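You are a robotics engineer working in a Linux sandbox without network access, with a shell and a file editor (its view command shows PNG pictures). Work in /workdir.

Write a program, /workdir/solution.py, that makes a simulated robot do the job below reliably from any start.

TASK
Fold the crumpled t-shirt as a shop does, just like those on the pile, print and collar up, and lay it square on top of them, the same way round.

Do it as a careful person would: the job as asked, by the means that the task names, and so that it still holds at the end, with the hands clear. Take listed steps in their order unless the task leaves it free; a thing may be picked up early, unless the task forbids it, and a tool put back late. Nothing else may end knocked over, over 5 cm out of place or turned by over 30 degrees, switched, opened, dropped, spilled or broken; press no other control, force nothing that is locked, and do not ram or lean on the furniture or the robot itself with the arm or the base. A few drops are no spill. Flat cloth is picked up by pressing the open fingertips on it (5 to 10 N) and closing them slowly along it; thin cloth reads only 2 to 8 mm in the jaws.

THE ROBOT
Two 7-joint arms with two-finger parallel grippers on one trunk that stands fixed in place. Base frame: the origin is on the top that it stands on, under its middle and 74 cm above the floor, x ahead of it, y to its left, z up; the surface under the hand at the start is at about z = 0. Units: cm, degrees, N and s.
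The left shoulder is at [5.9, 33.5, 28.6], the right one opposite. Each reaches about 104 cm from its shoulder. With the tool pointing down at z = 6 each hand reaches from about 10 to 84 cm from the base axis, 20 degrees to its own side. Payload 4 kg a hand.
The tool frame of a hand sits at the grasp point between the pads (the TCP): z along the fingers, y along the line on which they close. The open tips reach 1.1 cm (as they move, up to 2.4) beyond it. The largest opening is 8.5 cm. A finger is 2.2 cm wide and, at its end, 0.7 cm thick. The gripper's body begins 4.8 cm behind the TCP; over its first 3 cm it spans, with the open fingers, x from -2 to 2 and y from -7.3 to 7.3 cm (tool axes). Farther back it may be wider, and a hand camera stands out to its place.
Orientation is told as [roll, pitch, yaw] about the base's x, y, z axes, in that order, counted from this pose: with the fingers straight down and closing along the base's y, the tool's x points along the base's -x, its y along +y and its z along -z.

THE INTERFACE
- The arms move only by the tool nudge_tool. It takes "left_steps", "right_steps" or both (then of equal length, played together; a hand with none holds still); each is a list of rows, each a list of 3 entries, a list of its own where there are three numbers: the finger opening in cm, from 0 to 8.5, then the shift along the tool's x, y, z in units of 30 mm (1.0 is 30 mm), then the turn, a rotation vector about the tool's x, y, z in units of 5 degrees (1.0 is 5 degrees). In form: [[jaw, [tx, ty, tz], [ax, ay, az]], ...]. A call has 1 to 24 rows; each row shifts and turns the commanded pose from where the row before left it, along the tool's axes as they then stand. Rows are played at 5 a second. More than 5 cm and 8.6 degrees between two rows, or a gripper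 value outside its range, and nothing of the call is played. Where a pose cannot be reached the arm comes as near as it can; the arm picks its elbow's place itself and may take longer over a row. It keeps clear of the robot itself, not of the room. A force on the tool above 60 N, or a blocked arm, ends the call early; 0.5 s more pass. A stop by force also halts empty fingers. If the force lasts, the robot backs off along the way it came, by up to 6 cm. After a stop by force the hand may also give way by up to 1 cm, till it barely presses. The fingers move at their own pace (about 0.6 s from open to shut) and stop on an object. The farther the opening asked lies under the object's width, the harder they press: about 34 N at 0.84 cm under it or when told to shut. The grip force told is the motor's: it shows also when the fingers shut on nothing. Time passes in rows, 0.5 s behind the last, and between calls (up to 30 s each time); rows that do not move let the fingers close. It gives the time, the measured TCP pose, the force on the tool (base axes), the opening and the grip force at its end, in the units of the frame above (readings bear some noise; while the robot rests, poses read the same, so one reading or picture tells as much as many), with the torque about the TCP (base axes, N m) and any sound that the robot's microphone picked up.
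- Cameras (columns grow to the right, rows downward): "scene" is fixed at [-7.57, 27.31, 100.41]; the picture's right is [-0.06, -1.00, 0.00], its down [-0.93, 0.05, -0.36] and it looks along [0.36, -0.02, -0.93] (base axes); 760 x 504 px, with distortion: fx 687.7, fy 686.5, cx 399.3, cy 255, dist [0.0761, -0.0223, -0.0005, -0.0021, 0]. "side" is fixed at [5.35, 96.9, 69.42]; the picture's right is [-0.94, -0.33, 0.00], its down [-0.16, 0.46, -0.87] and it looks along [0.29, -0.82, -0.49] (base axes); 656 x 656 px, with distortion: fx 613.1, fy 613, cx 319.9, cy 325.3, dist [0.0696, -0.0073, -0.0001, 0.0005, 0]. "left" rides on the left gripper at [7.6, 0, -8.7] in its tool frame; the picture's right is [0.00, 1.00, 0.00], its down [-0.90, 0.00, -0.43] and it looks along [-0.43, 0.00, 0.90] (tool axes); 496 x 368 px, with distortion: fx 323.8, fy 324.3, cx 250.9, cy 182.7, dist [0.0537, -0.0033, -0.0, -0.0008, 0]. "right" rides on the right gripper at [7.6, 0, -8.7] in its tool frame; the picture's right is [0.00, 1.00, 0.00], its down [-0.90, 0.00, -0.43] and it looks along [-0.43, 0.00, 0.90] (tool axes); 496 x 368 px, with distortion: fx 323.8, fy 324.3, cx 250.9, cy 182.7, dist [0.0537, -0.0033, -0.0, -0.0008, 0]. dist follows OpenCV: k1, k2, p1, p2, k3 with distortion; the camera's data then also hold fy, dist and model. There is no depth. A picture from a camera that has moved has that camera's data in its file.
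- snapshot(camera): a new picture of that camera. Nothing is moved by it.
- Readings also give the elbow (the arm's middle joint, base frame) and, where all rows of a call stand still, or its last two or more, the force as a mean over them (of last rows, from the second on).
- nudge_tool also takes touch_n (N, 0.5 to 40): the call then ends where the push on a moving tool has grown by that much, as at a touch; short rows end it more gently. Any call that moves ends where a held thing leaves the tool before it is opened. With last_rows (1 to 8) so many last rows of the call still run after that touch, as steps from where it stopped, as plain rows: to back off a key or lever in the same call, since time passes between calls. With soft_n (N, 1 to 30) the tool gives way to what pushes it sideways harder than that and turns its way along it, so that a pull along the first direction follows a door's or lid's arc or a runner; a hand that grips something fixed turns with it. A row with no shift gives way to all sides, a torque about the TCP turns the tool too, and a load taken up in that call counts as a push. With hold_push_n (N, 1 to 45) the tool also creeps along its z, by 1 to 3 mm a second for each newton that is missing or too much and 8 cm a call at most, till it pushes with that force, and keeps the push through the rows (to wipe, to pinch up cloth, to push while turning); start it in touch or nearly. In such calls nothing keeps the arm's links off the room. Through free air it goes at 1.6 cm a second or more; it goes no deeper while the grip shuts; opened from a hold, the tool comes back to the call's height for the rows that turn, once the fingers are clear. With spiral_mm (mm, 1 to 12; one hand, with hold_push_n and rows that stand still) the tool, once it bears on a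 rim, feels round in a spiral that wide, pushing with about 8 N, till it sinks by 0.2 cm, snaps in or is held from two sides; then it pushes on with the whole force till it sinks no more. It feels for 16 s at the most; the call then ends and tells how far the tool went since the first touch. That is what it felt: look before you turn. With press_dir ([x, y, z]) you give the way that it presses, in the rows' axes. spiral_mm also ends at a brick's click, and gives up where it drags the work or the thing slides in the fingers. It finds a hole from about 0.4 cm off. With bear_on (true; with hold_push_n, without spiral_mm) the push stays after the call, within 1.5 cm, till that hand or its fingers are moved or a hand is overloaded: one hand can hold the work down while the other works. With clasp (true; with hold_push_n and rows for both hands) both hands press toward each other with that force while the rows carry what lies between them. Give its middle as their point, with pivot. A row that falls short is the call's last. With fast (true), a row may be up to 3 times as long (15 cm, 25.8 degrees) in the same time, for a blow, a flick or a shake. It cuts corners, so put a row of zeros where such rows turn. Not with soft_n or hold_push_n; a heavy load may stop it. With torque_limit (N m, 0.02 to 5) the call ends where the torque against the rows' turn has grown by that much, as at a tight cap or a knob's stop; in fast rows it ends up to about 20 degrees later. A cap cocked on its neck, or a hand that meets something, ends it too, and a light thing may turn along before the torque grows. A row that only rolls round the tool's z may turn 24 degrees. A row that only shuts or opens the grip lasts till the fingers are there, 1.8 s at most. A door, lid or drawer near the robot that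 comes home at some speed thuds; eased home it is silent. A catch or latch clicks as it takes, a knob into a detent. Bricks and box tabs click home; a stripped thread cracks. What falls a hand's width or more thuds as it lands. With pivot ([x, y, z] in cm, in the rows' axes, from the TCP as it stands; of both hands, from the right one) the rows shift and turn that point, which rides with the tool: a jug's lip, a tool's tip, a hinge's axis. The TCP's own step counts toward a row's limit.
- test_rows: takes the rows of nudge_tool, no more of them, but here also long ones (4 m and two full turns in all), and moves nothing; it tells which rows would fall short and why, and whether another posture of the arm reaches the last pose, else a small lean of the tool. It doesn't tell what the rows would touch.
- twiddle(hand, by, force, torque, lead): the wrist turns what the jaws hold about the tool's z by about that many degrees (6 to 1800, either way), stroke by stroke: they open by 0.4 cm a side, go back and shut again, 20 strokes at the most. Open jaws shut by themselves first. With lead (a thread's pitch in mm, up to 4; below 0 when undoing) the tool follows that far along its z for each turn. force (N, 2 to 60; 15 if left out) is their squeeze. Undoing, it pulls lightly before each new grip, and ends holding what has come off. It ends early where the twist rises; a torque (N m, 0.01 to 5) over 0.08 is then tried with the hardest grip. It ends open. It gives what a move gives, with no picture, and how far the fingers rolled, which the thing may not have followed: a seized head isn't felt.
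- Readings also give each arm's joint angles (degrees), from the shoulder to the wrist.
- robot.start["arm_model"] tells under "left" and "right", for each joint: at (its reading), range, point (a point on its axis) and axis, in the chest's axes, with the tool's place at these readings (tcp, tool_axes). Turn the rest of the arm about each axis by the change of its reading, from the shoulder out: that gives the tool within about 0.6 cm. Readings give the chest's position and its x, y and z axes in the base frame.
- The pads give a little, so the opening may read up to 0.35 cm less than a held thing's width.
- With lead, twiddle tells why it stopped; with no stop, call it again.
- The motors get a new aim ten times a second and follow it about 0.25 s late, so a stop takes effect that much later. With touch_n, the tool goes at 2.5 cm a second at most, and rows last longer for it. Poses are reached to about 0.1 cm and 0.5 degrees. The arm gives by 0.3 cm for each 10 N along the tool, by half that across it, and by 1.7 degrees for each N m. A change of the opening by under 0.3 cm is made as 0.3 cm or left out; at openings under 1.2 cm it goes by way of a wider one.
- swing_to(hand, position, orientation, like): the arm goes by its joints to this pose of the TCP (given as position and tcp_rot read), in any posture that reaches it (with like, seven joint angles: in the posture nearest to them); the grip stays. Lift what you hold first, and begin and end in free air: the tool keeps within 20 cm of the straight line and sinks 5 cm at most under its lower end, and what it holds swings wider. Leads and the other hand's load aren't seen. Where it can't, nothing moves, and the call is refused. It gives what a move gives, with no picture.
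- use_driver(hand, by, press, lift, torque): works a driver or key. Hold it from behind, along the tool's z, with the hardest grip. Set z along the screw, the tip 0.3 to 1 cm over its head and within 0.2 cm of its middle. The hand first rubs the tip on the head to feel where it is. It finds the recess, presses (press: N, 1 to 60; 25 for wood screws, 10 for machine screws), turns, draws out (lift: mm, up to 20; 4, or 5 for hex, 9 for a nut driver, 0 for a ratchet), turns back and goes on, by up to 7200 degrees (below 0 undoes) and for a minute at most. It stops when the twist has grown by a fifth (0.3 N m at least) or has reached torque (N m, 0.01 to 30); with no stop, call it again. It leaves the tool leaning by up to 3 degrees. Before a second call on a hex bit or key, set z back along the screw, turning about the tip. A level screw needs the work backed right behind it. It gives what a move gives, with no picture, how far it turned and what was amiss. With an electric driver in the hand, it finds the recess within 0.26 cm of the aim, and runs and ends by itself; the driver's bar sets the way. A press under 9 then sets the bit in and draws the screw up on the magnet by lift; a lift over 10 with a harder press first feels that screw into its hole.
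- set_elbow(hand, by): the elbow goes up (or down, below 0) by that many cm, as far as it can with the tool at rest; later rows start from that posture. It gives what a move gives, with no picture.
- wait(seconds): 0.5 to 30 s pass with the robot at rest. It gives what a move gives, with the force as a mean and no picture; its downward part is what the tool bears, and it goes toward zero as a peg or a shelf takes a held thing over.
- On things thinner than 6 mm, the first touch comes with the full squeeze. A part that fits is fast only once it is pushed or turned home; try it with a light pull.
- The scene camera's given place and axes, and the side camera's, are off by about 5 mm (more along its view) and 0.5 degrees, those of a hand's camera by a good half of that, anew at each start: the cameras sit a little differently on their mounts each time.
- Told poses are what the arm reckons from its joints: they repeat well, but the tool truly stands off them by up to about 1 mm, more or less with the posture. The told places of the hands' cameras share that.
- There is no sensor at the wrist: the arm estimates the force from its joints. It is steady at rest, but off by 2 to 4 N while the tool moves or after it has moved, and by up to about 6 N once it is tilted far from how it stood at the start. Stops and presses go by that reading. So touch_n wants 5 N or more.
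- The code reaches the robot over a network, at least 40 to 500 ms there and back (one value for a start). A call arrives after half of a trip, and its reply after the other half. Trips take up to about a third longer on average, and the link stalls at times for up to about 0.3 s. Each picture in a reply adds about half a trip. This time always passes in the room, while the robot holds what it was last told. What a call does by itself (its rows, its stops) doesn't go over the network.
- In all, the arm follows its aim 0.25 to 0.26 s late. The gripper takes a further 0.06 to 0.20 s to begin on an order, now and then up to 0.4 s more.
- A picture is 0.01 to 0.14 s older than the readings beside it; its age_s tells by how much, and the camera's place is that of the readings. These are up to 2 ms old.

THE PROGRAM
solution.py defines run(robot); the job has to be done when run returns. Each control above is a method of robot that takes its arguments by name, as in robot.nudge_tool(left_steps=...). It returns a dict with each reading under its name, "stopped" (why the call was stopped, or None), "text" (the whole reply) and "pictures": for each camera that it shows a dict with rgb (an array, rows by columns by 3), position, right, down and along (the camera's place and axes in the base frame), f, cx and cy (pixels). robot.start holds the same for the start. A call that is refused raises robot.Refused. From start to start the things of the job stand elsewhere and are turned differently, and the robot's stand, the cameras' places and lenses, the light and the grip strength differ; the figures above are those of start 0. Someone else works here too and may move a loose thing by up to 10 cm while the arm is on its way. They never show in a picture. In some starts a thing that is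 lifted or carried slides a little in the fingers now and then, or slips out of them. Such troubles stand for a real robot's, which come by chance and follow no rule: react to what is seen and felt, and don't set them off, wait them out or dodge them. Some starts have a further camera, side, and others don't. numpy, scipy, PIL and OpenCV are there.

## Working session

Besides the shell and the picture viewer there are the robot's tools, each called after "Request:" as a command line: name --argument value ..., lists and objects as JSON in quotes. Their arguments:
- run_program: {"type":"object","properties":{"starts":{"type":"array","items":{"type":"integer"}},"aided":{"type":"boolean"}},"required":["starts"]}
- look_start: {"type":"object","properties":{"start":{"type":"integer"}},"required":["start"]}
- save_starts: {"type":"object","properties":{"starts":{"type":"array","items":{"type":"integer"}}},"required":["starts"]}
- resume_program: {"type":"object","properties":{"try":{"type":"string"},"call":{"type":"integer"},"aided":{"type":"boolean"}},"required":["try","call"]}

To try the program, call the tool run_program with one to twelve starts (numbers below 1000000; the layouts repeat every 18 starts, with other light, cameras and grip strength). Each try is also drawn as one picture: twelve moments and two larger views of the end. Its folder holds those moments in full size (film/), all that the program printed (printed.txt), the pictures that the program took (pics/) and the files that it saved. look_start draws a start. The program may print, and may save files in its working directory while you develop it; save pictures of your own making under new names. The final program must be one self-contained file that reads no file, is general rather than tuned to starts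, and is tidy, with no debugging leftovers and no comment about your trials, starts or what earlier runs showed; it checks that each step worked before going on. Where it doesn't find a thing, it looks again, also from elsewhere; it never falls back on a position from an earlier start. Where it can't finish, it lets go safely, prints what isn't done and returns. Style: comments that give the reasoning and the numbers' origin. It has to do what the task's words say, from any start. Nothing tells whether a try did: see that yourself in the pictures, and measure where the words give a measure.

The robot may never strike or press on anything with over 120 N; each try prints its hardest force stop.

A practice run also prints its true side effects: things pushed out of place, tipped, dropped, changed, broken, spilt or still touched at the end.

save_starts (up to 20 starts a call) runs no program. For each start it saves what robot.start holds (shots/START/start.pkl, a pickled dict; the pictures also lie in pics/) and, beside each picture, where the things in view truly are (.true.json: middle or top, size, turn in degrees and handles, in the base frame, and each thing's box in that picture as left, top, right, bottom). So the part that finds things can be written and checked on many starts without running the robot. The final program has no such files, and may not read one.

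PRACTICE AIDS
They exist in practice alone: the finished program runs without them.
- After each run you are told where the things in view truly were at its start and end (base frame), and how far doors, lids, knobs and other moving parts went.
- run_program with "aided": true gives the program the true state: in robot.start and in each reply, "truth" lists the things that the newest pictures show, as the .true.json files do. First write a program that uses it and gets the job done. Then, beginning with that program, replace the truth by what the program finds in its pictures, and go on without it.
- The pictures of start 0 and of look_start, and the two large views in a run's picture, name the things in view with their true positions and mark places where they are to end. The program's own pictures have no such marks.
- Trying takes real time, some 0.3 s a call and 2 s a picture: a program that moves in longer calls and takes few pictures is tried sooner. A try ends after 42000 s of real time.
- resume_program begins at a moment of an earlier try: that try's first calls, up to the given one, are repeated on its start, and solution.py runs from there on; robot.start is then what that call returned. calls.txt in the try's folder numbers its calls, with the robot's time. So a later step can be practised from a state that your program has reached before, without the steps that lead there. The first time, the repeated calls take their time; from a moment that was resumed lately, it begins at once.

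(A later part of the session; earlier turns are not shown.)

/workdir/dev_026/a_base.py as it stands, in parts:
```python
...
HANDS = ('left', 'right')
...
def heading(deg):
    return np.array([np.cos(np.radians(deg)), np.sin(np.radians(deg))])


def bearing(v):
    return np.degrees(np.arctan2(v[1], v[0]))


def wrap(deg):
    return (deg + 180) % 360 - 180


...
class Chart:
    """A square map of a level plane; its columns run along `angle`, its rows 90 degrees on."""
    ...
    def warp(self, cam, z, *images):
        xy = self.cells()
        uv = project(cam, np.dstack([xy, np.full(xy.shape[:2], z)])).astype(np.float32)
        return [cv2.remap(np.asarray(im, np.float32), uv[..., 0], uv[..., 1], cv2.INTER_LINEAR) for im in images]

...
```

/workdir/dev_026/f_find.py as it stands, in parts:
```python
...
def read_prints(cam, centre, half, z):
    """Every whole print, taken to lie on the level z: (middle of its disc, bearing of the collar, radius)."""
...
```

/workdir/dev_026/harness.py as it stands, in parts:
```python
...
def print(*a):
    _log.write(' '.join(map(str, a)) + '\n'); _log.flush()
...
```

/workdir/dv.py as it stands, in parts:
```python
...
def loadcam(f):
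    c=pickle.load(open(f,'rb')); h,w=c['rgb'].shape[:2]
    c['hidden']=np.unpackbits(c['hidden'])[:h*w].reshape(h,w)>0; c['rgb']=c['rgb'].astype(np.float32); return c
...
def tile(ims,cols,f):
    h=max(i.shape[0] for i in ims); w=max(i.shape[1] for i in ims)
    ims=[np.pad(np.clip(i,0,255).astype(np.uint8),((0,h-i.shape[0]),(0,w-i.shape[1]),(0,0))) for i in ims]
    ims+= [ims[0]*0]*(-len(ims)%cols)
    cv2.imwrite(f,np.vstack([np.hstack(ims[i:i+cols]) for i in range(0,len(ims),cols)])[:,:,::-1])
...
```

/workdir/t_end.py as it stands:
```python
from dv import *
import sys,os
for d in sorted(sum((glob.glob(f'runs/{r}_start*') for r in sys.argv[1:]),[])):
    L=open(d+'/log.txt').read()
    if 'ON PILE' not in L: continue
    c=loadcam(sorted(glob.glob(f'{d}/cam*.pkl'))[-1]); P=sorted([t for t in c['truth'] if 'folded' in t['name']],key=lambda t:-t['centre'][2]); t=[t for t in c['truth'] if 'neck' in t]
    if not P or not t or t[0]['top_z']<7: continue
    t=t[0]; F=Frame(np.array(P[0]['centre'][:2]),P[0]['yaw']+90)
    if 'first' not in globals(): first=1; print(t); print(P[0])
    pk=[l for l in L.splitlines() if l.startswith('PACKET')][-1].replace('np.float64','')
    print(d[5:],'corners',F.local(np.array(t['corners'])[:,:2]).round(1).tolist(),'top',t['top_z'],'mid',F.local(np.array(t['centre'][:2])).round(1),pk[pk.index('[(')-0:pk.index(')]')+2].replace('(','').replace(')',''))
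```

```bash
cd /workdir && for s in 51 52 53; do echo "== $s"; grep -E "^(SEE|FOLD\?|PACKET|ON PILE|FAULT|LAY |TUCK|CLIMB|SLIDE|TROUBLE|held F|span|OPEN)" runs/026_start$s/log.txt | awk '{ if ($1=="SEE") printf "\n%s %s a%s:", $1,$2,$4; else if ($1=="LAY") printf " LAY-%s", $2; else if ($1=="FOLD?") { printf " %s", $0 } else if ($1=="PACKET"||$1=="ON"||$1=="FAULT"||$1=="TROUBLE"||$1=="span"||$1=="OPEN") printf " %s", $0; else printf " %s", $1 }' | sed 's/, /,/g; s/np.float64//g' | cut -c1-400; echo; done | head -150; cat seq.py
```

```text
== 51

SEE 0 a350: LAY-tip
SEE 1 a646: LAY-pair span 42.1 planned 40
SEE 2 a804: OPEN agreement 0.37 up False sides [-1] neck False hem False LAY-side span 22.8 planned 30
SEE 3 a874: OPEN agreement 0.51 up True sides [-1,1] neck False hem True LAY-hem span 31.9 planned 25
SEE 4 a1050: OPEN agreement 0.41 up True sides [1] neck False hem True LAY-side span 28.1 planned 30
SEE 5 a1071: OPEN agreement 0.41 up True sides [1] neck False hem True LAY-hem span 22.3 planned 25
SEE 6 a1021: FOLD? folded [] flat [] skew 1.1 [[5.3,7.6,9.1,9.7,10.3,11.0,11.7,12.6,13.2,13.5,13.9,13.2],[15.4,18.6,18.4,17.9,16.9,16.5,16.6,16.6,16.8,16.6,16.2,15.4]] [[-8.6,-6.0,-3.3,-2.5,-3.1],[-40.3,-40.9,-41.8,-42.0,-41.8]] OPEN agreement 0.32 up True sides [1] neck False hem True LAY-side span 27.8 planned 30
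SEE 7 a1068: FOLD? folded [] flat [] skew 2.6 [[5.4,9.7,13.1,15.6,17.8,18.7,16.2,12.1,12.8,13.2,14.2,14.9],[17.0,18.1,16.9,16.6,16.0,15.9,16.1,16.0,16.1,16.3,15.7,14.4]] [[-7.3,-5.7,-5.6,-3.2,-3.9],[-40.5,-40.8,-41.3,-41.5,-41.2]] OPEN agreement 0.38 up True sides [1] neck False hem True LAY-hem span 23.3 planned 25
SEE 8 a1053: FOLD? folded [] flat [] skew 5.8 [[7.2,9.4,10.2,10.9,11.8,12.6,13.5,14.1,14.4,14.6,15.9,16.1],[10.2,18.3,18.3,18.0,17.0,17.2,17.2,16.7,16.3,15.9,15.7,14.6]] [[-6.0,-4.7,-2.8,-5.5,-5.7],[-41.8,-41.9,-41.4,-41.5,-41.8]] OPEN agreement 0.35 up True sides [1] neck False hem True LAY-shoulders
SEE 9 a997: FOLD? folded [] flat [] skew 1.5 [[-6.5,2.4,10.8,11.1,11.5,11.3,11.5,11.8,12.1,12.1,12.0,12.6],[18.3,18.6,18.9,18.4,18.3,18.2,17.6,16.9,16.1,15.1,14.3,13.2]] [[-9.7,-9.8,-7.6,-5.9,-5.5],[-42.0,-42.6,-43.0,-43.5,-43.7]] OPEN agreement 0.14 up True sides [1] neck False hem True LAY-side span 32.5 planned 30
SEE 10 a1098: FOLD? folded [] flat [] skew 4.3 [[10.1,13.7,16.2,17.5,17.9,16.2,11.4,11.0,11.2,11.1,10.9,11.0],[18.0,17.3,16.3,15.9,16.0,16.1,16.1,16.4,16.3,16.2,15.8,15.4]] [[-4.6,-3.4,-3.7,-3.8,-2.9],[-41.2,-41.2,-42.1,-42.3,-42.2]] OPEN agreement 0.37 up True sides [1] neck False hem True LAY-hem span 25.2 planned 25
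SEE 11 a1154: FOLD? folded [] flat [] skew 3.9 [[9.3,12.2,13.2,12.7,12.0,12.5,13.0,13.4,13.8,14.1,14.3,14.2],[18.3,18.2,17.8,17.0,16.4,16.6,16.8,16.9,16.9,16.9,16.7,16.3]] [[-4.3,-2.6,-1.2,-2.3,-3.1],[-41.2,-41.6,-42.5,-42.9,-43.2]] OPEN agreement 0.28 up True sides [1] neck False hem True LAY-shoulders
SEE 12 a1059: FOLD? folded [] flat [] skew 0.2 [[-5.2,11.0,13.1,13.7,13.0,12.1,11.9,12.0,12.3,12.7,13.0,13.2],[17.6,18.5,18.0,17.0,15.9,16.2,16.5,16.6,16.8,16.5,16.3,16.1]] [[-7.2,-7.4,-6.6,-5.6,-5.2],[-41.6,-42.1,-43.1,-43.3,-43.3]] OPEN agreement 0.24 up True sides [1] neck False hem True LAY-side span 32.9 planned 30
SEE 13 a1156: OPEN agreement 0.42 up True sides [-1] neck True hem False LAY-shoulders
SEE 14 a984: FOLD? folded [] flat [] skew 11.4 [[5.6,7.0,8.4,8.5,8.4,8.2,8.2,8.0,7.7,7.3,6.9,6.6],[17.2,17.6,17.6,17.3,17.6,18.3,19.5,20.0,20.1,19.7,18.3,16.6]] [[-10.2,-5.5,-2.9,-2.0,-1.8],[-29.5,-41.4,-41.6,-41.4,-41.1]] OPEN agreement 0.32 up True sides [1] neck False hem True LAY-hem span 18.3 planned 25
SEE 15 a985: FOLD? folded [] flat [] skew 0.3 [[4.9,8.2,9.0,9.7,10.4,11.2,12.0,12.5,13.2,13.7,14.4,13.1],[13.9,18.9,18.6,18.3,17.0,15.7,16.1,16.4,16.4,16.2,15.7,13.7]] [[-8.1,-6.2,-2.7,-3.9,-3.9],[-39.5,-40.0,-41.3,-41.5,-40.5]] OPEN agreement 0.28 up True sides [1] neck False hem True LAY-pair span 39.1 planned 40
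SEE 16 a877: FOLD? folded [] flat [] skew 7.1 [[19.9,24.1,23.9,22.0,20.2,15.6,15.4,14.8,14.0,13.2,13.2,12.5],[17.8,18.5,17.4,15.3,10.7,8.1,4.7,0.7,-2.8,-5.4,-6.1,-7.5]] [[-0.2,1.3,0.1,1.1,-0.2],[-38.2,-36.6,-26.3,-21.8,-19.7]] OPEN agreement 0.46 up True sides [] neck True hem False LAY-apex span 35.9 planned 30
SEE 17 a912: OPEN agreement 0.43 up False sides [1] neck False hem True LAY-hem span 23.4 planned 25
SEE 18 a988: FOLD? folded [] flat [] skew 0.5 [[15.2,21.8,21.6,20.6,19.2,15.6,15.8,16.0,16.1,16.1,16.9,15.9],[9.9,11.2,11.9,12.4,12.2,12.5,12.9,13.3,13.8,14.1,14.0,-15.9]] [[-2.0,-1.2,-1.8,-1.1,-1.2],[-36.3,-36.1,-35.5,-35.5,-35.3]] OPEN agreement 0.23 up True sides [-1] neck False hem False LAY-tip
SEE 19 a563: LAY-pair span 42.0 planned 40
SEE 20 a970: FOLD? folded [] flat [] skew 0.4 [[18.8,22.9,23.8,22.3,20.5,15.7,15.3,15.0,14.5,13.9,14.3,14.5],[18.0,21.9,22.9,22.8,20.9,12.0,7.7,3.4,-0.6,-4.6,-7.7,-10.6]] [[-0.7,0.3,-0.6,0.7,-0.6],[-35.2,-33.5,-28.2,-24.0,-22.1]] OPEN agreement 0.53 up True sides [-1] neck True hem False LAY-flank span 32.5 planned 30
SEE 21 a1037: FOLD? folded [] flat [] skew 2.2 [[14.8,16.7,16.8,15.6,14.1,13.6,13.0,11.8,11.0,10.4,10.0,10.2],[18.6,23.1,24.1,23.0,20.9,15.7,15.8,15.9,16.3,15.8,6.3,-5.2]] [[-2.2,-1.2,-2.4,-0.6,-1.2],[-40.9,-39.1,-36.0,-34.5,-33.6]] OPEN agreement 0.32 up True sides [] neck False hem False LAY-shoulders
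SEE 22 a1272: FOLD? folded [] flat [1] skew 0.7 [[15.5,17.4,17.9,18.2,18.2,14.8,15.0,15.1,15.3,15.4,15.6,15.6],[17.8,18.3,19.7,21.7,20.7,16.0,15.9,15.6,15.6,15.6,15.6,15.3]] [[-3.3,-2.6,-2.5,-0.4,-1.1],[-42.0,-41.6,-41.2,-41.5,-41.7]] LAY-fold
SEE 23 a989: FOLD? folded [1] flat [-1] skew 0.6 [[17.0,20.8,23.3,22.0,20.6,15.0,15.1,15.3,15.6,15.8,16.0,16.0],[7.1,7.1,7.0,7.0,7.0,7.0,6.8,6.8,7.0,7.1,7.2,7.2]] [[-2.2,-1.2,-2.6,-1.1,-41.0],[-43.4,-43.5,-43.3,-42.5,-42.0]] TUCK
SEE end a'teal:

== 52

SEE 0 a335: LAY-tip
SEE 1 a618: LAY-pair TROUBLE an arm did not get along its way: out of reach
SEE 2 a385: LAY-tip
SEE 3 a814: OPEN agreement 0.51 up False sides [] neck True hem False LAY-tip
SEE 4 a496: LAY-pair span 42.0 planned 40
SEE 5 a859: OPEN agreement 0.52 up True sides [1] neck True hem False LAY-shoulders
SEE 6 a1288: FOLD? folded [] flat [-1,1] skew 0.7 [[18.2,18.4,19.1,18.4,17.7,15.3,15.2,15.2,15.1,15.1,15.1,15.2],[15.7,17.6,17.4,17.4,16.3,15.7,16.2,15.7,15.4,15.6,15.8,15.7]] [[-0.5,0.8,-0.5,0.1,-1.6],[-41.4,-41.5,-41.4,-41.5,-41.3]] LAY-fold
SEE 7 a981: FOLD? folded [1] flat [-1] skew 1.8 [[18.9,18.7,18.1,17.1,15.9,15.7,15.6,15.4,15.2,15.1,15.0,14.9],[7.6,8.1,8.3,8.3,8.2,8.2,8.2,8.3,8.2,8.1,7.8,7.8]] [[-1.1,0.2,-1.0,-1.1,-1.3],[-42.2,-41.9,-42.1,-41.9,-42.0]] TUCK
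SEE 8 a683: FOLD? folded [-1,1] flat [] skew 2.3 [[7.2,7.3,7.4,7.3,7.2,7.2,7.2,7.5,7.7,7.8,7.7,7.4],[8.4,8.8,9.0,9.0,9.3,9.3,9.4,9.3,9.3,9.3,9.2,8.9]] [[-27.9,-0.2,-1.2,-0.3,-0.7],[-42.2,-42.9,-42.0,-41.9,-41.6]] TUCK
SEE 9 a387: PACKET [16.9 24.3] jut 0.7 fill 0.94 [-0.7 -0.8] None [(15.6),(16.2),(17.4),(17.7),(17.2)] [-22.3  22. ] 140 SLIDE
SEE 10 a369: PACKET [16.5 23.4] jut 0.7 fill 0.96 [-0.5 -0.6] None [(15.8),(16.0),(17.3),(17.5),(16.8)] [-0.6 27.8] 9 CLIMB ON PILE [-1.5 -0. ] turn 3.0 over [0.7 0.9] [-0.1  0.7] FAULT None
SEE end a'teal:

== 53

SEE 0 a346: LAY-tip
SEE 1 a539: LAY-pair span 41.9 planned 40
SEE 2 a1029: OPEN agreement 0.59 up False sides [-1,1] neck False hem True LAY-side span 26.3 planned 30
SEE 3 a1096: OPEN agreement 0.46 up True sides [-1,1] neck False hem True LAY-side span 29.1 planned 30
SEE 4 a1261: FOLD? folded [] flat [1] skew 4.2 [[13.3,15.5,18.0,17.5,16.1,15.2,14.8,14.6,14.4,14.4,14.2,14.1],[17.4,22.5,24.7,23.2,20.7,14.6,15.1,15.5,15.8,16.1,16.7,16.9]] [[-2.4,-2.0,-0.9,0.5,-1.0],[-41.8,-42.0,-41.4,-40.9,-40.4]] LAY-fold
SEE 5 a943: FOLD? folded [1] flat [-1] skew 2.7 [[15.0,16.8,18.2,17.9,20.8,15.8,15.5,15.4,15.3,15.2,15.0,14.8],[7.4,7.4,7.2,7.2,6.9,7.0,7.0,7.0,7.2,7.5,7.5,7.1]] [[-1.0,0.5,-0.8,0.2,-20.0],[-43.0,-43.1,-42.8,-42.6,-20.0]] TUCK
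SEE 6 a677: FOLD? folded [-1,1] flat [] skew 2.8 [[8.3,8.3,8.0,7.9,7.9,7.9,8.1,8.2,8.1,8.2,8.5,8.4],[7.7,7.8,7.8,7.8,7.9,7.9,7.9,8.0,8.0,8.0,8.0,7.9]] [[-1.3,0.1,-1.1,-0.6,-1.7],[-42.7,-43.6,-43.3,-42.8,-41.5]] TUCK
SEE 7 a383: PACKET [17.3 23.3] jut 0.9 fill 0.95 [-0.2 -0.9] None [(16.8),(16.8),(17.1),(17.9),(17.1)] [-26.7  17. ] 170 SLIDE
SEE 8 a377: PACKET [17.1 23.3] jut 0.7 fill 0.95 [-0.3 -0.8] None [(16.7),(16.7),(17.3),(17.5),(16.9)] [-0.3 27. ] 6 CLIMB ON PILE [-0.5 -0.2] turn 6.0 over [-0.1  0.2] [0.9 0.2] FAULT None
SEE end a'teal:

# seq.py RUN start:from-to ... : top views (base x up) of each sighting, with the action that followed
from dv import *
from t_t1 import sees
import sys,re
ims=[]
for a in sys.argv[2:]:
    s,r=a.split(':'); lo,hi=map(int,r.split('-')); S=sees(sys.argv[1],s)
    acts=[' '.join(m[0]+m[1]+m[2] for m in re.findall(r'^(?:LAY (\w+).*flip (.)|(TUCK|SLIDE|CLIMB|TROUBLE|span \d+|held F))',b,re.M)) for b in re.split(r'^SEE',open(f'runs/{sys.argv[1]}_start{s}/log.txt').read(),flags=re.M)[1:]]
    for k in range(lo,hi+1):
        if k>=len(S) or not S[k]: break
        cams=[loadcam(f) for f in S[k][-2:]]; t=[t for t in cams[-1]['truth'] if 'neck' in t][0]
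        ch=Chart(t['centre'][:2],30,5,-90); W=[ch.warp(c,.8,c['rgb'],cloth_pixels(c['rgb'])) for c in cams]; im=max(W,key=lambda w:w[1].sum())[0][::-1]; im=(255*(im.clip(0,255)/255)**.75).astype(np.uint8).copy()
        for l,p in zip('hHsSn',t['own_corners']+[t['neck']]):
            u,v=ch.pixel(p[:2]); cv2.putText(im,l,(int(u)-4,ch.n-int(v)+4),0,.45,(255,0,0),1)
        cv2.putText(im,f"{s}:{k} {t['lies_open']} > {acts[k]}",(3,14),0,.45,(220,0,0),1); ims.append(im)
tile(ims,min(6,len(ims)),'view/a.png')
```

```bash
cd /workdir && cat t_hem.py && python3 t_hem.py 026 && python3 t_end.py 026 | cut -c1-260
```

```text
from dv import *
import re,sys,ast
ims=[]
for f in sorted(sum((glob.glob(f'runs/{r}_start*/log.txt') for r in sys.argv[1:]),[])):
    L=open(f).read().splitlines(); d=f[:-8]
    for i,l in enumerate(L):
        if not l.startswith('CLIMB'): continue
        see=[x for x in L[:i] if x.startswith('SEE')][-1]; T=ast.literal_eval(see[see.index('['):]); pk=[x for x in L[:i] if x.startswith('PACKET')][-1]
        j=next((j for j in range(i,len(L)) if L[j].startswith(('ON PILE','FAULT'))),None)
        if j is None: continue
        n=int(re.findall(r'#(\d+) snapshot','\n'.join(L[:j]))[-1]); c=loadcam(f'{d}/cam{n:03d}.pkl'); P=sorted([t for t in c['truth'] if 'folded' in t['name']],key=lambda t:-t['centre'][2]); t=[t for t in c['truth'] if 'neck' in t][0]
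        F=Frame(np.array(P[0]['centre'][:2]),P[0]['yaw']+90)
        m=re.search(r'\[ *(\S+) +(\S+) *\] (-?\d+)$',pk); B=Frame(F.world((float(m[1]),float(m[2]))),F.collar+float(m[3]))
        print(d[5:],'berth',m[0],'before',B.local(np.array(T[1]+[T[2]])[:,:2]).round().astype(int).tolist(),'after',np.c_[F.local(np.array(t['own_corners']+[t['neck']])[:,:2]),np.array(t['own_corners']+[t['neck']])[:,2]].round().astype(int).tolist(),L[j][8:])
        ch=Chart(P[0]["centre"][:2],16,12,P[0]['yaw']); im=ch.warp(c,7.5,c['rgb'])[0]; im=(255*(im.clip(0,255)/255)**.75).astype(np.uint8).copy()
        cv2.polylines(im,[ch.pixel(F.world(np.array([(-1,-1),(1,-1),(1,1),(-1,1)])*(9.45,11.45))).astype(np.int32)],True,(255,0,0),1); im=im[::-1].copy()
        for k,p in zip('hHsSn',t['own_corners']+[t['neck']]):
            u,v=ch.pixel(p[:2]); cv2.putText(im,k,(int(u)-4,ch.n-int(v)+4),0,.45,(255,255,0),1)
        cv2.putText(im,d[5:],(3,14),0,.45,(220,0,0),1); ims.append(im)
tile(ims,min(5,len(ims)),'view/a.png')
026_start37 berth [-0.6 26.8] 5 before [[-8, -4], [0, -3], [0, 4], [0, -1], [-2, 11]] after [[-7, 7, 7], [2, 6, 7], [3, 5, 7], [1, 1, 8], [0, 10, 6]] [ 0.5 -0.3] turn 1.0 over [0.4 0.4] [ 0.4 -0.3]
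026_start40 berth [-2.9 26.6] -10 before [[-6, -6], [1, -3], [-4, 1], [-3, 0], [-3, 10]] after [[-9, 5, 7], [-1, 4, 7], [-6, 2, 7], [-3, 0, 7], [-3, 10, 6]] [-0.8 -0.3] turn 3.0 over [0.9 0.9] [-0.6  0.2]
026_start41 berth [ 3.1 26.6] 2 before [[-3, -3], [2, -3], [1, 1], [-3, 2], [0, 11]] after [[-4, 5, 7], [2, 6, 7], [1, -1, 9], [-2, 1, 8], [0, 10, 6]] [-0.1 -0.3] turn 0.0 over [0.4 0.2] [-0.3 -0.1]
026_start43 berth [-0.1 27. ] -10 before [[-7, -6], [-2, -4], [-9, 3], [-1, 0], [-4, 10]] after [[-8, 6, 7], [1, 7, 7], [-6, 7, 7], [2, 2, 8], [-2, 11, 6]] [0.6 0.9] turn 7.0 over [ 0.9 -0.8] [-0.8  1.2]
026_start44 berth [-3.3 27.2] 3 before [[-4, -6], [1, -2], [-4, 5], [-5, 2], [-3, 11]] after [[-4, 9, 7], [5, 7, 7], [-1, 7, 8], [-3, 4, 7], [-1, 11, 6]] [-0.8  0.6] turn 1.0 over [-0.3 -0.6] [0.7 0.7]
026_start46 berth [-0.2 25.8] -10 before [[-9, 4], [3, -3], [-1, 2], [-6, 3], [-4, 11]] after [[-8, 3, 9], [5, 8, 7], [1, 4, 7], [-4, 3, 9], [-2, 11, 6]] [-0.5  0.6] turn 3.0 over [ 0.4 -0.6] [0.9 0.2]
026_start49 berth [-0.5 26.7] -2 before [[-4, -3], [4, -4], [2, 1], [1, 3], [0, 10]] after [[-4, 7, 7], [5, 9, 6], [3, 2, 7], [1, 5, 7], [0, 11, 6]] [0.2 0.4] turn -2.0 over [ 0.2 -0.6] [-0.3 -0.1]
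026_start50 berth [-1.4 26.4] 3 before [[-8, -5], [3, -2], [-3, 1], [0, 2], [0, 11]] after [[-8, 4, 7], [1, 4, 7], [-5, 0, 7], [0, 1, 8], [-1, 9, 6]] [ 0.8 -0.1] turn 3.0 over [-1.1  0.4] [ 0.4 -0.1]
026_start52 berth [-0.6 27.8] 9 before [[-5, -4], [1, -1], [0, 3], [-9, 3], [-3, 11]] after [[-5, 6, 7], [3, 5, 7], [1, 5, 8], [-8, 5, 7], [-4, 11, 6]] [-1.5 -0. ] turn 3.0 over [0.7 0.9] [-0.1  0.7]
026_start53 berth [-0.3 27. ] 6 before [[-4, -4], [1, -2], [3, 3], [-2, 0], [-2, 11]] after [[-6, 8, 7], [4, 7, 7], [4, 4, 8], [-1, 0, 7], [-2, 10, 6]] [-0.5 -0.2] turn 6.0 over [-0.1  0.2] [0.9 0.2]
{'name': 'teal t-shirt', 'centre': [34.5, -44.9, 7.5], 'corners': [[23.5, -37.8, 8.3], [25.8, -54.8, 8.7], [47.5, -51.9, 7.5], [42.8, -32.9, 8.1]], 'top_z': 9.7, 'own_corners': [[41.5, -36.9, 7.0], [41.7, -45.7, 7.3], [41.1, -46.5, 7.2], [37.2, -45.5, 8.1]], '
{'name': 'folded teal t-shirt', 'centre': [35.6, -44.8, 5.2], 'size': [18.9, 22.9, 2.1], 'yaw': -79.0, 'tilt': 0, 'foot_top_z': [4.2, 6.2]}
026_start37 corners [[-9.2, -10.5], [7.9, -11.5], [9.2, 10.3], [-10.3, 9.3]] top 9.7 mid [-0.1 -1.1] [16.8, 17.4, 17.8, 18.4, 17.9]
026_start40 corners [[-8.5, -12.8], [8.2, -11.9], [6.9, 10.0], [-8.0, 10.6]] top 9.7 mid [-0.9 -2.7] [16.3, 16.3, 16.9, 17.5, 16.6]
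026_start41 corners [[-7.9, -12.2], [9.0, -10.9], [8.9, 8.9], [-9.8, 8.7]] top 9.7 mid [-0.2 -2.1] [17.1, 17.4, 18.0, 17.9, 17.5]
026_start43 corners [[-8.0, -11.6], [7.0, -10.9], [8.1, 11.4], [-9.4, 9.3]] top 10.0 mid [-0.2 -0.9] [16.7, 16.6, 17.5, 18.9, 17.1]
026_start44 corners [[-9.1, 10.4], [-8.8, -10.0], [7.5, -10.7], [8.2, 10.5]] top 9.6 mid [-0.1 -0.4] [16.3, 16.4, 17.3, 17.3, 16.4]
026_start46 corners [[-9.2, 9.8], [-8.0, -10.6], [9.1, -10.1], [8.5, 11.2]] top 10.4 mid [-0.4 -0.5] [16.7, 16.7, 17.6, 17.8, 16.8]
026_start49 corners [[-9.2, 9.7], [-9.6, -10.0], [7.9, -10.2], [8.1, 10.3]] top 9.8 mid [-0.6 -0.7] [16.0, 16.7, 18.7, 18.5, 17.3]
026_start50 corners [[-7.2, -12.9], [9.4, -10.6], [6.6, 9.6], [-8.9, 8.2]] top 11.1 mid [-0.4 -2.8] [16.7, 17.1, 18.6, 19.0, 17.9]
026_start52 corners [[-10.9, 10.1], [-9.6, -11.4], [7.6, -11.7], [6.7, 11.4]] top 9.3 mid [-1.2 -1.2] [15.8, 16.0, 17.3, 17.5, 16.8]
026_start53 corners [[-9.9, 9.6], [-9.5, -10.1], [8.2, -10.4], [8.4, 9.9]] top 9.5 mid [-0.4 -1. ] [16.7, 16.7, 17.3, 17.5, 16.9]
```

View /workdir/view/a.png

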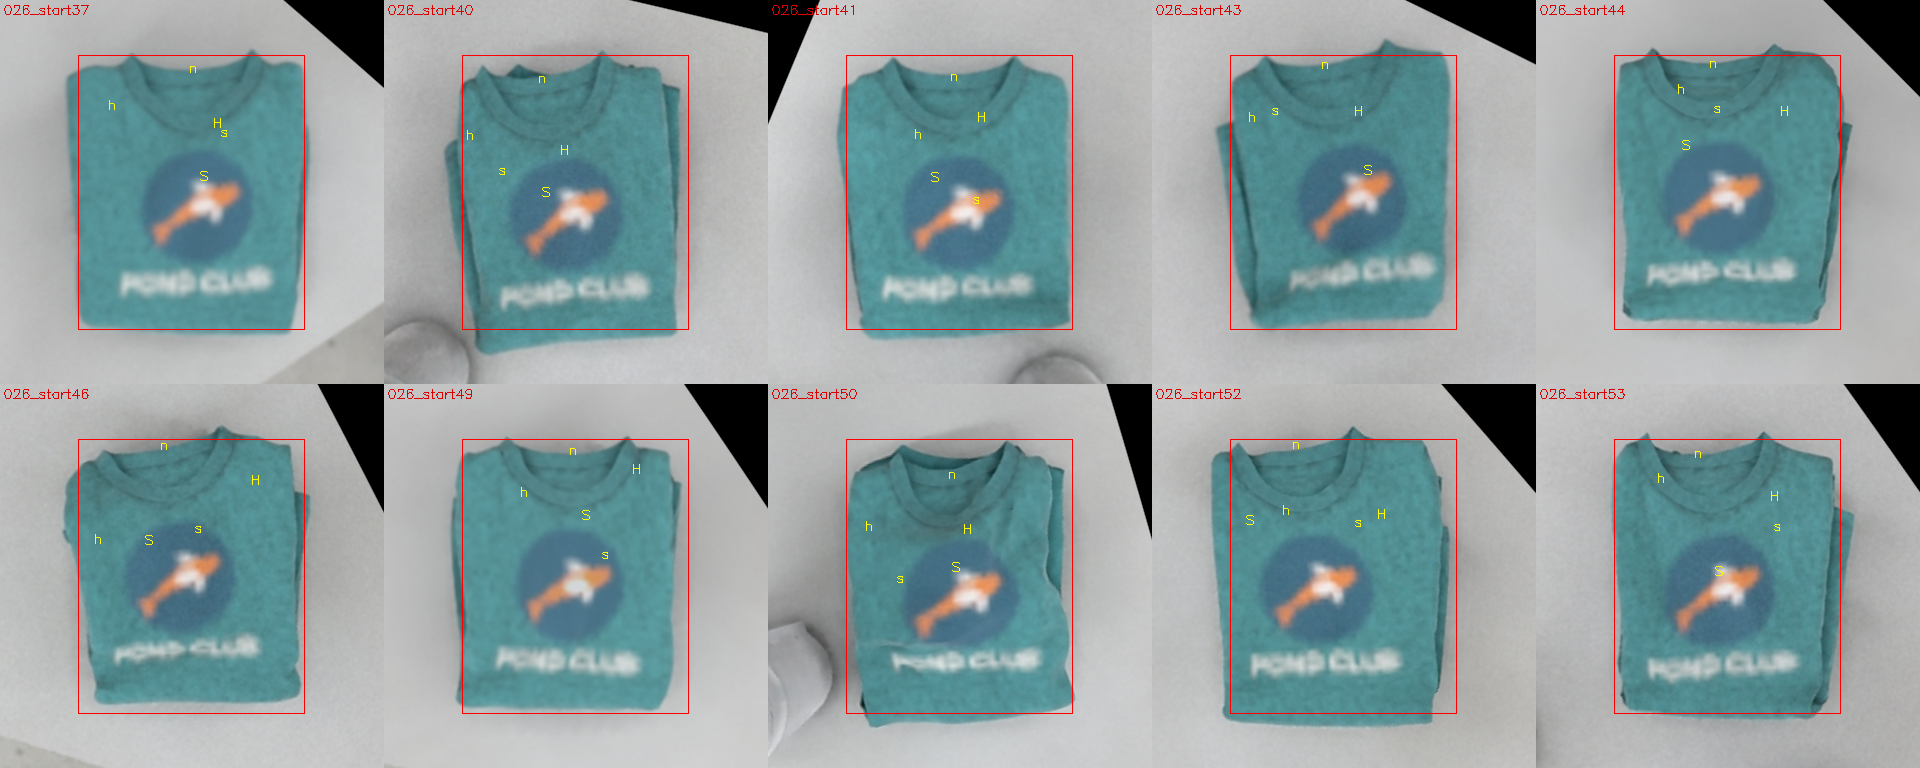

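```bash
cd /workdir && cat t_nk.py t_nk2.py dv.py; sed -n 1,30p t_t1.py
```

```text
from dv import *
from t_t1 import sees
import sys,re
def note(*a): pass
def sighting(run,s,k,S):
    cams=[loadcam(f) for f in S[k]]; T=cams[-1]['truth']; t=[t for t in T if 'neck' in t][0]
    room,_=room_of(int(s)%18); return room,cams,t
if __name__=='__main__':
  for d in sorted(sum((glob.glob(f'runs/{r}_start*') for r in sys.argv[1:]),[])):
    run,s=re.findall(r'\d+',d); L=open(d+'/log.txt').read()
    if 'ON PILE' not in L: continue
    S=sees(run,s); B=re.split(r'^SEE',L,flags=re.M)[1:]
    last=max(i for i,b in enumerate(B) if 'ON PILE' in b); first=max(i for i,b in enumerate(B[:last]) if 'LAY fold' in b and 'folded []' in b)
    out=[]
    for k in range(first,last+1):
        room,cams,t=sighting(run,s,k,S); pk='PACKET' in B[k]
        sh=Sighting(room,cams[-2:] if not pk else cams[:1],np.array(t['centre'][:2]),2 if pk else .8)
        if not sh.area or not sh.print: out.append('?'); continue
        neck=np.array(t['neck'][:2]); true=bearing(neck-sh.print[0])
        if pk: f=Packet(sh); tag='P'
        else:
            f=Fit(sh); narrow=[s for s in SIDES if all(4<f.side_at(s,y)<12 for y in range(-6,-37,-3))]
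            if narrow: f.square_up(narrow)
            tag=''.join('-+'[s>0] for s in narrow) or 'O'
        out.append('%s n%.1f p%.0f'%(tag,f.local(neck)[0],wrap(sh.print[1]-true)))
    print(d[5:],' | '.join(out))
from t_nk import *
R=[]
for d in sorted(sum((glob.glob(f'runs/{r}_start*') for r in sys.argv[1:]),[])):
    run,s=re.findall(r'\d+',d); L=open(d+'/log.txt').read()
    if 'ON PILE' not in L: continue
    S=sees(run,s); B=re.split(r'^SEE',L,flags=re.M)[1:]
    last=max(i for i,b in enumerate(B) if 'ON PILE' in b)
    room,cams,t=sighting(run,s,last,S); sh=Sighting(room,cams[:1],np.array(t['centre'][:2]),2); pk=Packet(sh)
    n=re.findall(r'#(\d+) snapshot',B[last].split('ON PILE')[0]); c0,c1=(loadcam(f'{d}/cam{int(k):03d}.pkl') for k in (n[0],n[-1]))
    top=lambda c:max([t for t in c['truth'] if 'folded' in t['name']],key=lambda t:t['centre'][2])
    P=top(c0); F=Frame(np.array(P['centre'][:2]),P['yaw']+90); e=piles_in(c0,F.origin,26)[0]
    P1=top(c1); F1=Frame(np.array(P1['centre'][:2]),P1['yaw']+90); t1=[t for t in c1['truth'] if 'neck' in t][0]
    pr=read_prints(c1,F.origin,20,8.2)[0]
    row=[*F.local(e.centre),wrap(e.collar-F.collar),*e.local(pk.origin),wrap(pk.collar-e.collar),pk.disc[0],pk.local(np.array(t['neck'][:2]))[0],wrap(sh.print[1]-pk.collar),*e.local(pr[0]),e.local(np.array(t1['neck'][:2]))[0],wrap(pr[1]-e.collar),*F.local(F1.origin)]
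    R.append(row); print(d[5:],'pile err %4.1f %4.1f %4.1f | berth %4.1f %4.1f %5.1f | packet disc %4.1f neck %4.1f print %4.1f | on pile disc %4.1f %4.1f neck %4.1f print %4.1f | moved %4.1f %4.1f'%tuple(row),re.findall(r'CLIMB (\[.*?\])',B[last])[0])
print(np.mean(R,0).round(1)); print(np.std(R,0).round(1))
import glob,pickle
for _f in sorted(glob.glob('/workdir/dev/[a-h]_*.py')): exec(open(_f).read())
def loadcam(f):
    c=pickle.load(open(f,'rb')); h,w=c['rgb'].shape[:2]
    c['hidden']=np.unpackbits(c['hidden'])[:h*w].reshape(h,w)>0; c['rgb']=c['rgb'].astype(np.float32); return c
def startcams(i):
    d=pickle.load(open(f'/workdir/shots/{i}/start.pkl','rb')); J={h:d[h+'_joint angles'] for h in HANDS}
    return {c:dict(p,rgb=balanced(p['rgb']),hidden=hidden_by_robot(p,c,J)) for c,p in d['pictures'].items()}
def tile(ims,cols,f):
    h=max(i.shape[0] for i in ims); w=max(i.shape[1] for i in ims)
    ims=[np.pad(np.clip(i,0,255).astype(np.uint8),((0,h-i.shape[0]),(0,w-i.shape[1]),(0,0))) for i in ims]
    ims+= [ims[0]*0]*(-len(ims)%cols)
    cv2.imwrite(f,np.vstack([np.hstack(ims[i:i+cols]) for i in range(0,len(ims),cols)])[:,:,::-1])
import json,time
def truth_of(s):
    T={}
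    for f in sorted(glob.glob(f'/workdir/shots/{s}/pics/*.true.json')):
        for t in json.load(open(f))['things']: T[tuple(t['centre'])]=t
    return list(T.values())
def room_of(s):
    import os
    f=f'/tmp/room{s}.pkl'
    room=Room()
    if os.path.exists(f): room.__dict__.update(pickle.load(open(f,'rb')))
    else:
        for c in list(startcams(s).values())+[loadcam(f) for f in sorted(glob.glob(f'/workdir/runs/007_start{s}/cam*.pkl'))]: room.add(c); room.fit()
        pickle.dump({k:v for k,v in room.__dict__.items() if k not in('chart','waiting')},open(f,'wb'))
    T=truth_of(s); P=[t for t in T if 'folded' in t['name']]
    t=max(P,key=lambda t:t['centre'][2]) if P else dict(centre=[.9,52.1],yaw=74)
    room.pile=Pile(np.array(t['centre'][:2])-2.25*heading(t['yaw']+90),t['yaw']+90,6.2)
    return room,[t for t in T if 'neck' in t][0]
class Draw:
    def __init__(s,room,title=''):
        s.im=np.full((450,450,3),255,np.uint8); s.poly(room.corners,(150,150,150)); s.poly(room.pile.box(0),(0,150,150))
        s.line([room.pile.centre,room.pile.centre+11*heading(room.pile.collar)],(0,150,150))
        for p in((6,33),(6,-33),(0,0)): cv2.circle(s.im,tuple(s.px(p)),12,(0,0,0),1)
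        n,o=room.sides[room.back]; t=np.array([-n[1],n[0]]); s.line([n*(o+2)-t*90,n*(o+2)+t*90],(150,80,0))
        cv2.putText(s.im,title,(3,14),0,.45,(0,0,0),1)
    def px(s,p): p=np.asarray(p,float); return np.stack([225-p[...,1]*2.5,270-p[...,0]*2.5],-1).astype(np.int32)
    def poly(s,p,c): cv2.polylines(s.im,[s.px(np.asarray(p)[:,:2])],True,c,1)
    def line(s,p,c): cv2.polylines(s.im,[s.px(np.asarray(p)[:,:2])],False,c,1)
    def carry(s,c):
        for t in c.tracks:
            col=(255,0,0) if t.hand=='left' else (0,0,255); s.line(t.tips,col); cv2.circle(s.im,tuple(s.px(t.tips[0,:2])),3,col,-1)
from dv import *
import re
def sees(run,s):
    d=f'runs/{run}_start{s}'; out=[]; cur=[]
    for line in open(d+'/log.txt'):
        m=re.match(r'\s+#(\d+) snapshot',line)
        if m: cur.append(f'{d}/cam{int(m.group(1)):03d}.pkl')
        if line.startswith('SEE'): out.append(cur); cur=[]
    return out
if __name__=='__main__':
  ims=[]
  for s,k in((0,4),(6,3),(9,4),(2,3),(30,4),(6,4)):
    cams=[loadcam(f) for f in sees('008',s)[k]]; t=[t for t in cams[-1]['truth'] if 'neck' in t][0]
    c=np.array(t['own_corners'])[:,:2]; n=np.array(t['neck'][:2]); room,_=room_of(s%18)
    S=Sighting(room,cams,np.array(t['centre'][:2]))
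    pr=read_prints(cams[0],n,30,.5); a=pr[0][1] if pr else bearing(n-c[:2].mean(0))
    ch=Chart(n-22*heading(a),28,10,a-90); xy=ch.cells()
    im=np.dstack([S.chart.read(S.rgb[...,i],xy) for i in range(3)])[::-1].clip(0,255).astype(np.uint8).copy()
    for g in range(-25,26,5):
        p=int(ch.n/2+g*10); cv2.line(im,(p,0),(p,ch.n),(255,255,0) if g==0 else (200,200,255),1)
    for g in range(0,46,5):
        p=int(ch.n/2-220+g*10); cv2.line(im,(0,p),(ch.n,p),(255,255,0) if g==0 else (200,200,255),1)
    print(s,k,np.round((c-n)@turn2(a-90),1).tolist(),[np.round((p[0]-n)@turn2(a-90),1) for p in pr]); ims.append(im)
  tile(ims,3,'view/a.png')
```

```bash
cd /workdir && OMP_NUM_THREADS=1 python3 t_nk.py 026 2>&1 | cut -c1-250 & cd /workdir && OMP_NUM_THREADS=1 python3 t_nk2.py 026 024 | cut -c1-220; wait
```

```text
024_start18 pile err -5.4 26.5 10.0 | berth  0.9 -0.2   0.1 | packet disc -0.4 neck  0.0 print -0.1 | on pile disc -0.8 -28.8 neck  1.6 print -9.0 | moved  0.0  0.0 ['left', 'right']
024_start19 pile err -0.1  0.0  2.0 | berth -1.1 27.2  -1.5 | packet disc  0.6 neck -0.6 print  1.5 | on pile disc  0.0 -1.5 neck -1.2 print  8.0 | moved  0.0  0.0 ['left', 'right']
024_start20 pile err -0.3  0.0  1.0 | berth -1.8 26.6  -2.5 | packet disc -0.3 neck  0.2 print  1.5 | on pile disc -0.9 -1.3 neck -2.2 print  6.0 | moved -0.1 -0.2 ['left', 'right']
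024_start26 pile err  0.2 -0.3  2.0 | berth -2.9 28.3   0.4 | packet disc -0.3 neck -0.6 print  1.6 | on pile disc -0.3 -1.1 neck -1.3 print  3.0 | moved  0.1 -0.7 ['left', 'right']
024_start31 pile err -0.4 -0.3  1.0 | berth -0.3 28.3   6.9 | packet disc  1.0 neck  1.7 print  3.1 | on pile disc -0.0 -0.6 neck -0.6 print  6.0 | moved  0.0  0.0 ['left', 'right']
024_start35 pile err  0.0 -0.0  1.0 | berth -1.1 25.1 -16.7 | packet disc  0.0 neck -0.5 print  2.7 | on pile disc -0.8 -0.7 neck -0.7 print  2.0 | moved  0.0  0.0 ['left']
026_start37 pile err -0.1 -0.0  2.0 | berth -1.0 26.7   4.7 | packet disc  1.2 neck  0.0 print -1.7 | on pile disc  0.5 -1.2 neck  0.5 print  2.0 | moved  0.0  0.0 ['left', 'right']
026_start40 pile err -0.1  0.1  1.0 | berth -2.7 26.4 -10.9 | packet disc -0.4 neck -1.5 print  0.9 | on pile disc -0.8 -1.3 neck -2.3 print  4.0 | moved -0.1  0.6 ['left', 'right']
026_start41 pile err  3.0 27.4  2.0 | berth  0.3 -0.9  -0.3 | packet disc  0.0 neck  0.1 print -2.7 | on pile disc -4.2 -29.0 neck -4.1 print  0.0 | moved  0.0  0.0 ['left', 'right']
026_start43 pile err -0.0 -0.4  0.0 | berth -2.6 26.9  -4.9 | packet disc  1.0 neck -0.8 print  7.9 | on pile disc  0.6 -0.1 neck -1.6 print  8.0 | moved -0.1  0.1 ['right', 'left']
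026_start44 pile err -0.0 -0.0  1.0 | berth -4.2 27.3   4.1 | packet disc -0.5 neck -1.1 print  1.9 | on pile disc -0.8 -0.4 neck -1.0 print  2.0 | moved  0.0  0.0 ['left', 'right']
026_start46 pile err -0.3 -0.0  1.0 | berth -1.7 26.0  -9.7 | packet disc -0.8 neck -0.6 print -1.3 | on pile disc -0.5 -0.4 neck -1.5 print  3.0 | moved  0.2 -0.4 ['left', 'right']
026_start49 pile err -0.7 -0.1  1.0 | berth -0.4 26.5  -2.2 | packet disc  0.4 neck  0.8 print -1.8 | on pile disc  0.2 -0.6 neck  0.6 print -4.0 | moved  0.0  0.0 ['left', 'right']
026_start50 pile err -0.8 -0.4  1.0 | berth -0.9 26.8   3.1 | packet disc  0.2 neck  0.8 print -1.1 | on pile disc  0.8 -1.1 neck  0.2 print  3.0 | moved -0.0  0.1 ['left']
026_start52 pile err -0.7 -0.1  1.0 | berth -0.7 27.7   9.6 | packet disc -0.5 neck -0.9 print  2.4 | on pile disc -1.5 -1.0 neck -3.1 print  2.0 | moved  0.0 -0.1 ['left', 'right']
026_start53 pile err -0.1 -0.1 -1.0 | berth -1.3 27.1   8.2 | packet disc -0.3 neck -1.2 print  0.8 | on pile disc -0.6 -1.2 neck -2.6 print  8.0 | moved  0.0  0.0 ['left', 'right']
[-0.4  3.3  1.6 -1.4 23.5 -0.7  0.  -0.3  1.  -0.6 -4.4 -1.2  2.8  0.
 -0. ]
[1.5 8.9 2.3 1.2 9.1 7.  0.6 0.8 2.5 1.1 9.3 1.4 4.3 0.1 0.3]
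026_start37 O n-0.2 p0 | - n-1.3 p-3 | -+ n-1.0 p-4 | P n0.3 p-5 | P n0.0 p-7
026_start40 - n-1.6 p-4 | + n-0.5 p-1 | -+ n-1.3 p-3 | P n-1.4 p-2 | P n-1.5 p-5
026_start41 O n0.3 p1 | + n1.0 p3 | -+ n-0.2 p-4 | P n-0.3 p-3 | P n0.1 p-2
026_start43 O n0.1 p2 | - n-1.0 p1 | + n-0.7 p1 | + n-0.1 p3 | -+ n-1.3 p-2 | + n-0.5 p0 | -+ n-1.0 p-1 | P n-0.9 p-3 | P n-0.8 p-1
026_start44 O n0.1 p-0 | + n-0.3 p-1 | -+ n0.3 p4 | P n-1.0 p-0 | P n-1.1 p-1
026_start46 O n-0.2 p0 | - n0.4 p3 | -+ n-0.3 p-3 | P n-0.6 p5 | P n-0.6 p-0
026_start49 O n-0.2 p3 | - n0.2 p-0 | -+ n0.3 p-1 | P n0.8 p2 | P n0.8 p0
026_start50 O n1.5 p8 | + n1.0 p4 | -+ n1.0 p7 | P n0.5 p3 | P n0.8 p6 | P n0.2 p-1 | P n0.1 p-2 | P n0.8 p2
026_start52 O n-0.9 p-5 | + n-1.2 p-4 | -+ n-0.2 p1 | P n-2.1 p-7 | P n-0.9 p0
026_start53 O n0.5 p7 | + n-0.9 p-2 | -+ n-0.6 p-1 | P n-1.4 p-5 | P n-1.2 p-3
```

```bash
cd /workdir && cat > t_col.py <<'EOF'
# mean picture of the collar region in the frame (neck truth, print)
from dv import *
import sys,re
def note(*a): pass
D=[]
for d in sorted(sum((glob.glob(f'runs/{r}_start*') for r in ('023','024','026')),[])):
    for f in sorted(glob.glob(d+'/cam*.pkl')):
        c=loadcam(f); t=[t for t in c['truth'] or [] if 'neck' in t]
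        if not t or c['name'] not in HANDS: continue
        t=t[0]; z=8.2 if t['top_z']>8.5 and t['neck'][2]>6 else 2 if t['lies_open']<.35 else .8
        neck=np.array(t['neck'][:2])
        pr=[p for p in read_prints(c,neck,22,z) if 9<np.linalg.norm(p[0]-neck)<14.5 and abs(wrap(bearing(neck-p[0])-p[1]))<25]
        if pr: D.append((f,z,neck,pr[0],t))
pickle.dump(D,open('/tmp/col.pkl','wb')); print(len(D))
EOF
time OMP_NUM_THREADS=1 python3 t_col.py; cat > t_col2.py <<'EOF'
from dv import *
D=pickle.load(open('/tmp/col.pkl','rb')); acc={}; ims=[]
for f,z,neck,pr,t in D:
    c=loadcam(f); a=bearing(neck-pr[0]); ch=Chart(neck-4*heading(a),11,14,a-90); im=ch.warp(c,z,c['rgb'])[0][::-1]
    acc.setdefault(z,[]).append(im)
for z,v in acc.items():
    m=np.mean(v,0); print(z,len(v)); g=m[...,1]; ims.append(np.dstack([(g-np.median(g))*7+150]*3))
for im in ims:
    for x in range(-10,11,2): im[:8,int(153.5+14*x)]=(255,0,0)
    for y in range(-14,7,2): im[int(153.5-14*(y+4)),:8 if y else 20]=(255,0,0)
v=sum(acc.values(),[]); ims+=[255*(x.clip(0,255)/255)**.75 for x in v[::len(v)//15][:15]]
tile(ims,6,'view/a.png')
print([ (z,np.round(np.mean([np.linalg.norm(n-p[0]) for _,zz,n,p,_ in D if zz==z]),2),np.round(np.mean([wrap(p[1]-bearing(n-p[0])) for _,zz,n,p,_ in D if zz==z]),2)) for z in acc])
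EOF
python3 t_col2.py
```

```text
326
0.8 219
2 88
8.2 19
[(0.8, np.float64(11.57), np.float64(0.11)), (2, np.float64(11.58), np.float64(-0.67)), (8.2, np.float64(11.6), np.float64(-0.2))]
real	0m17.256s
user	0m16.312s
sys	0m0.199s
```

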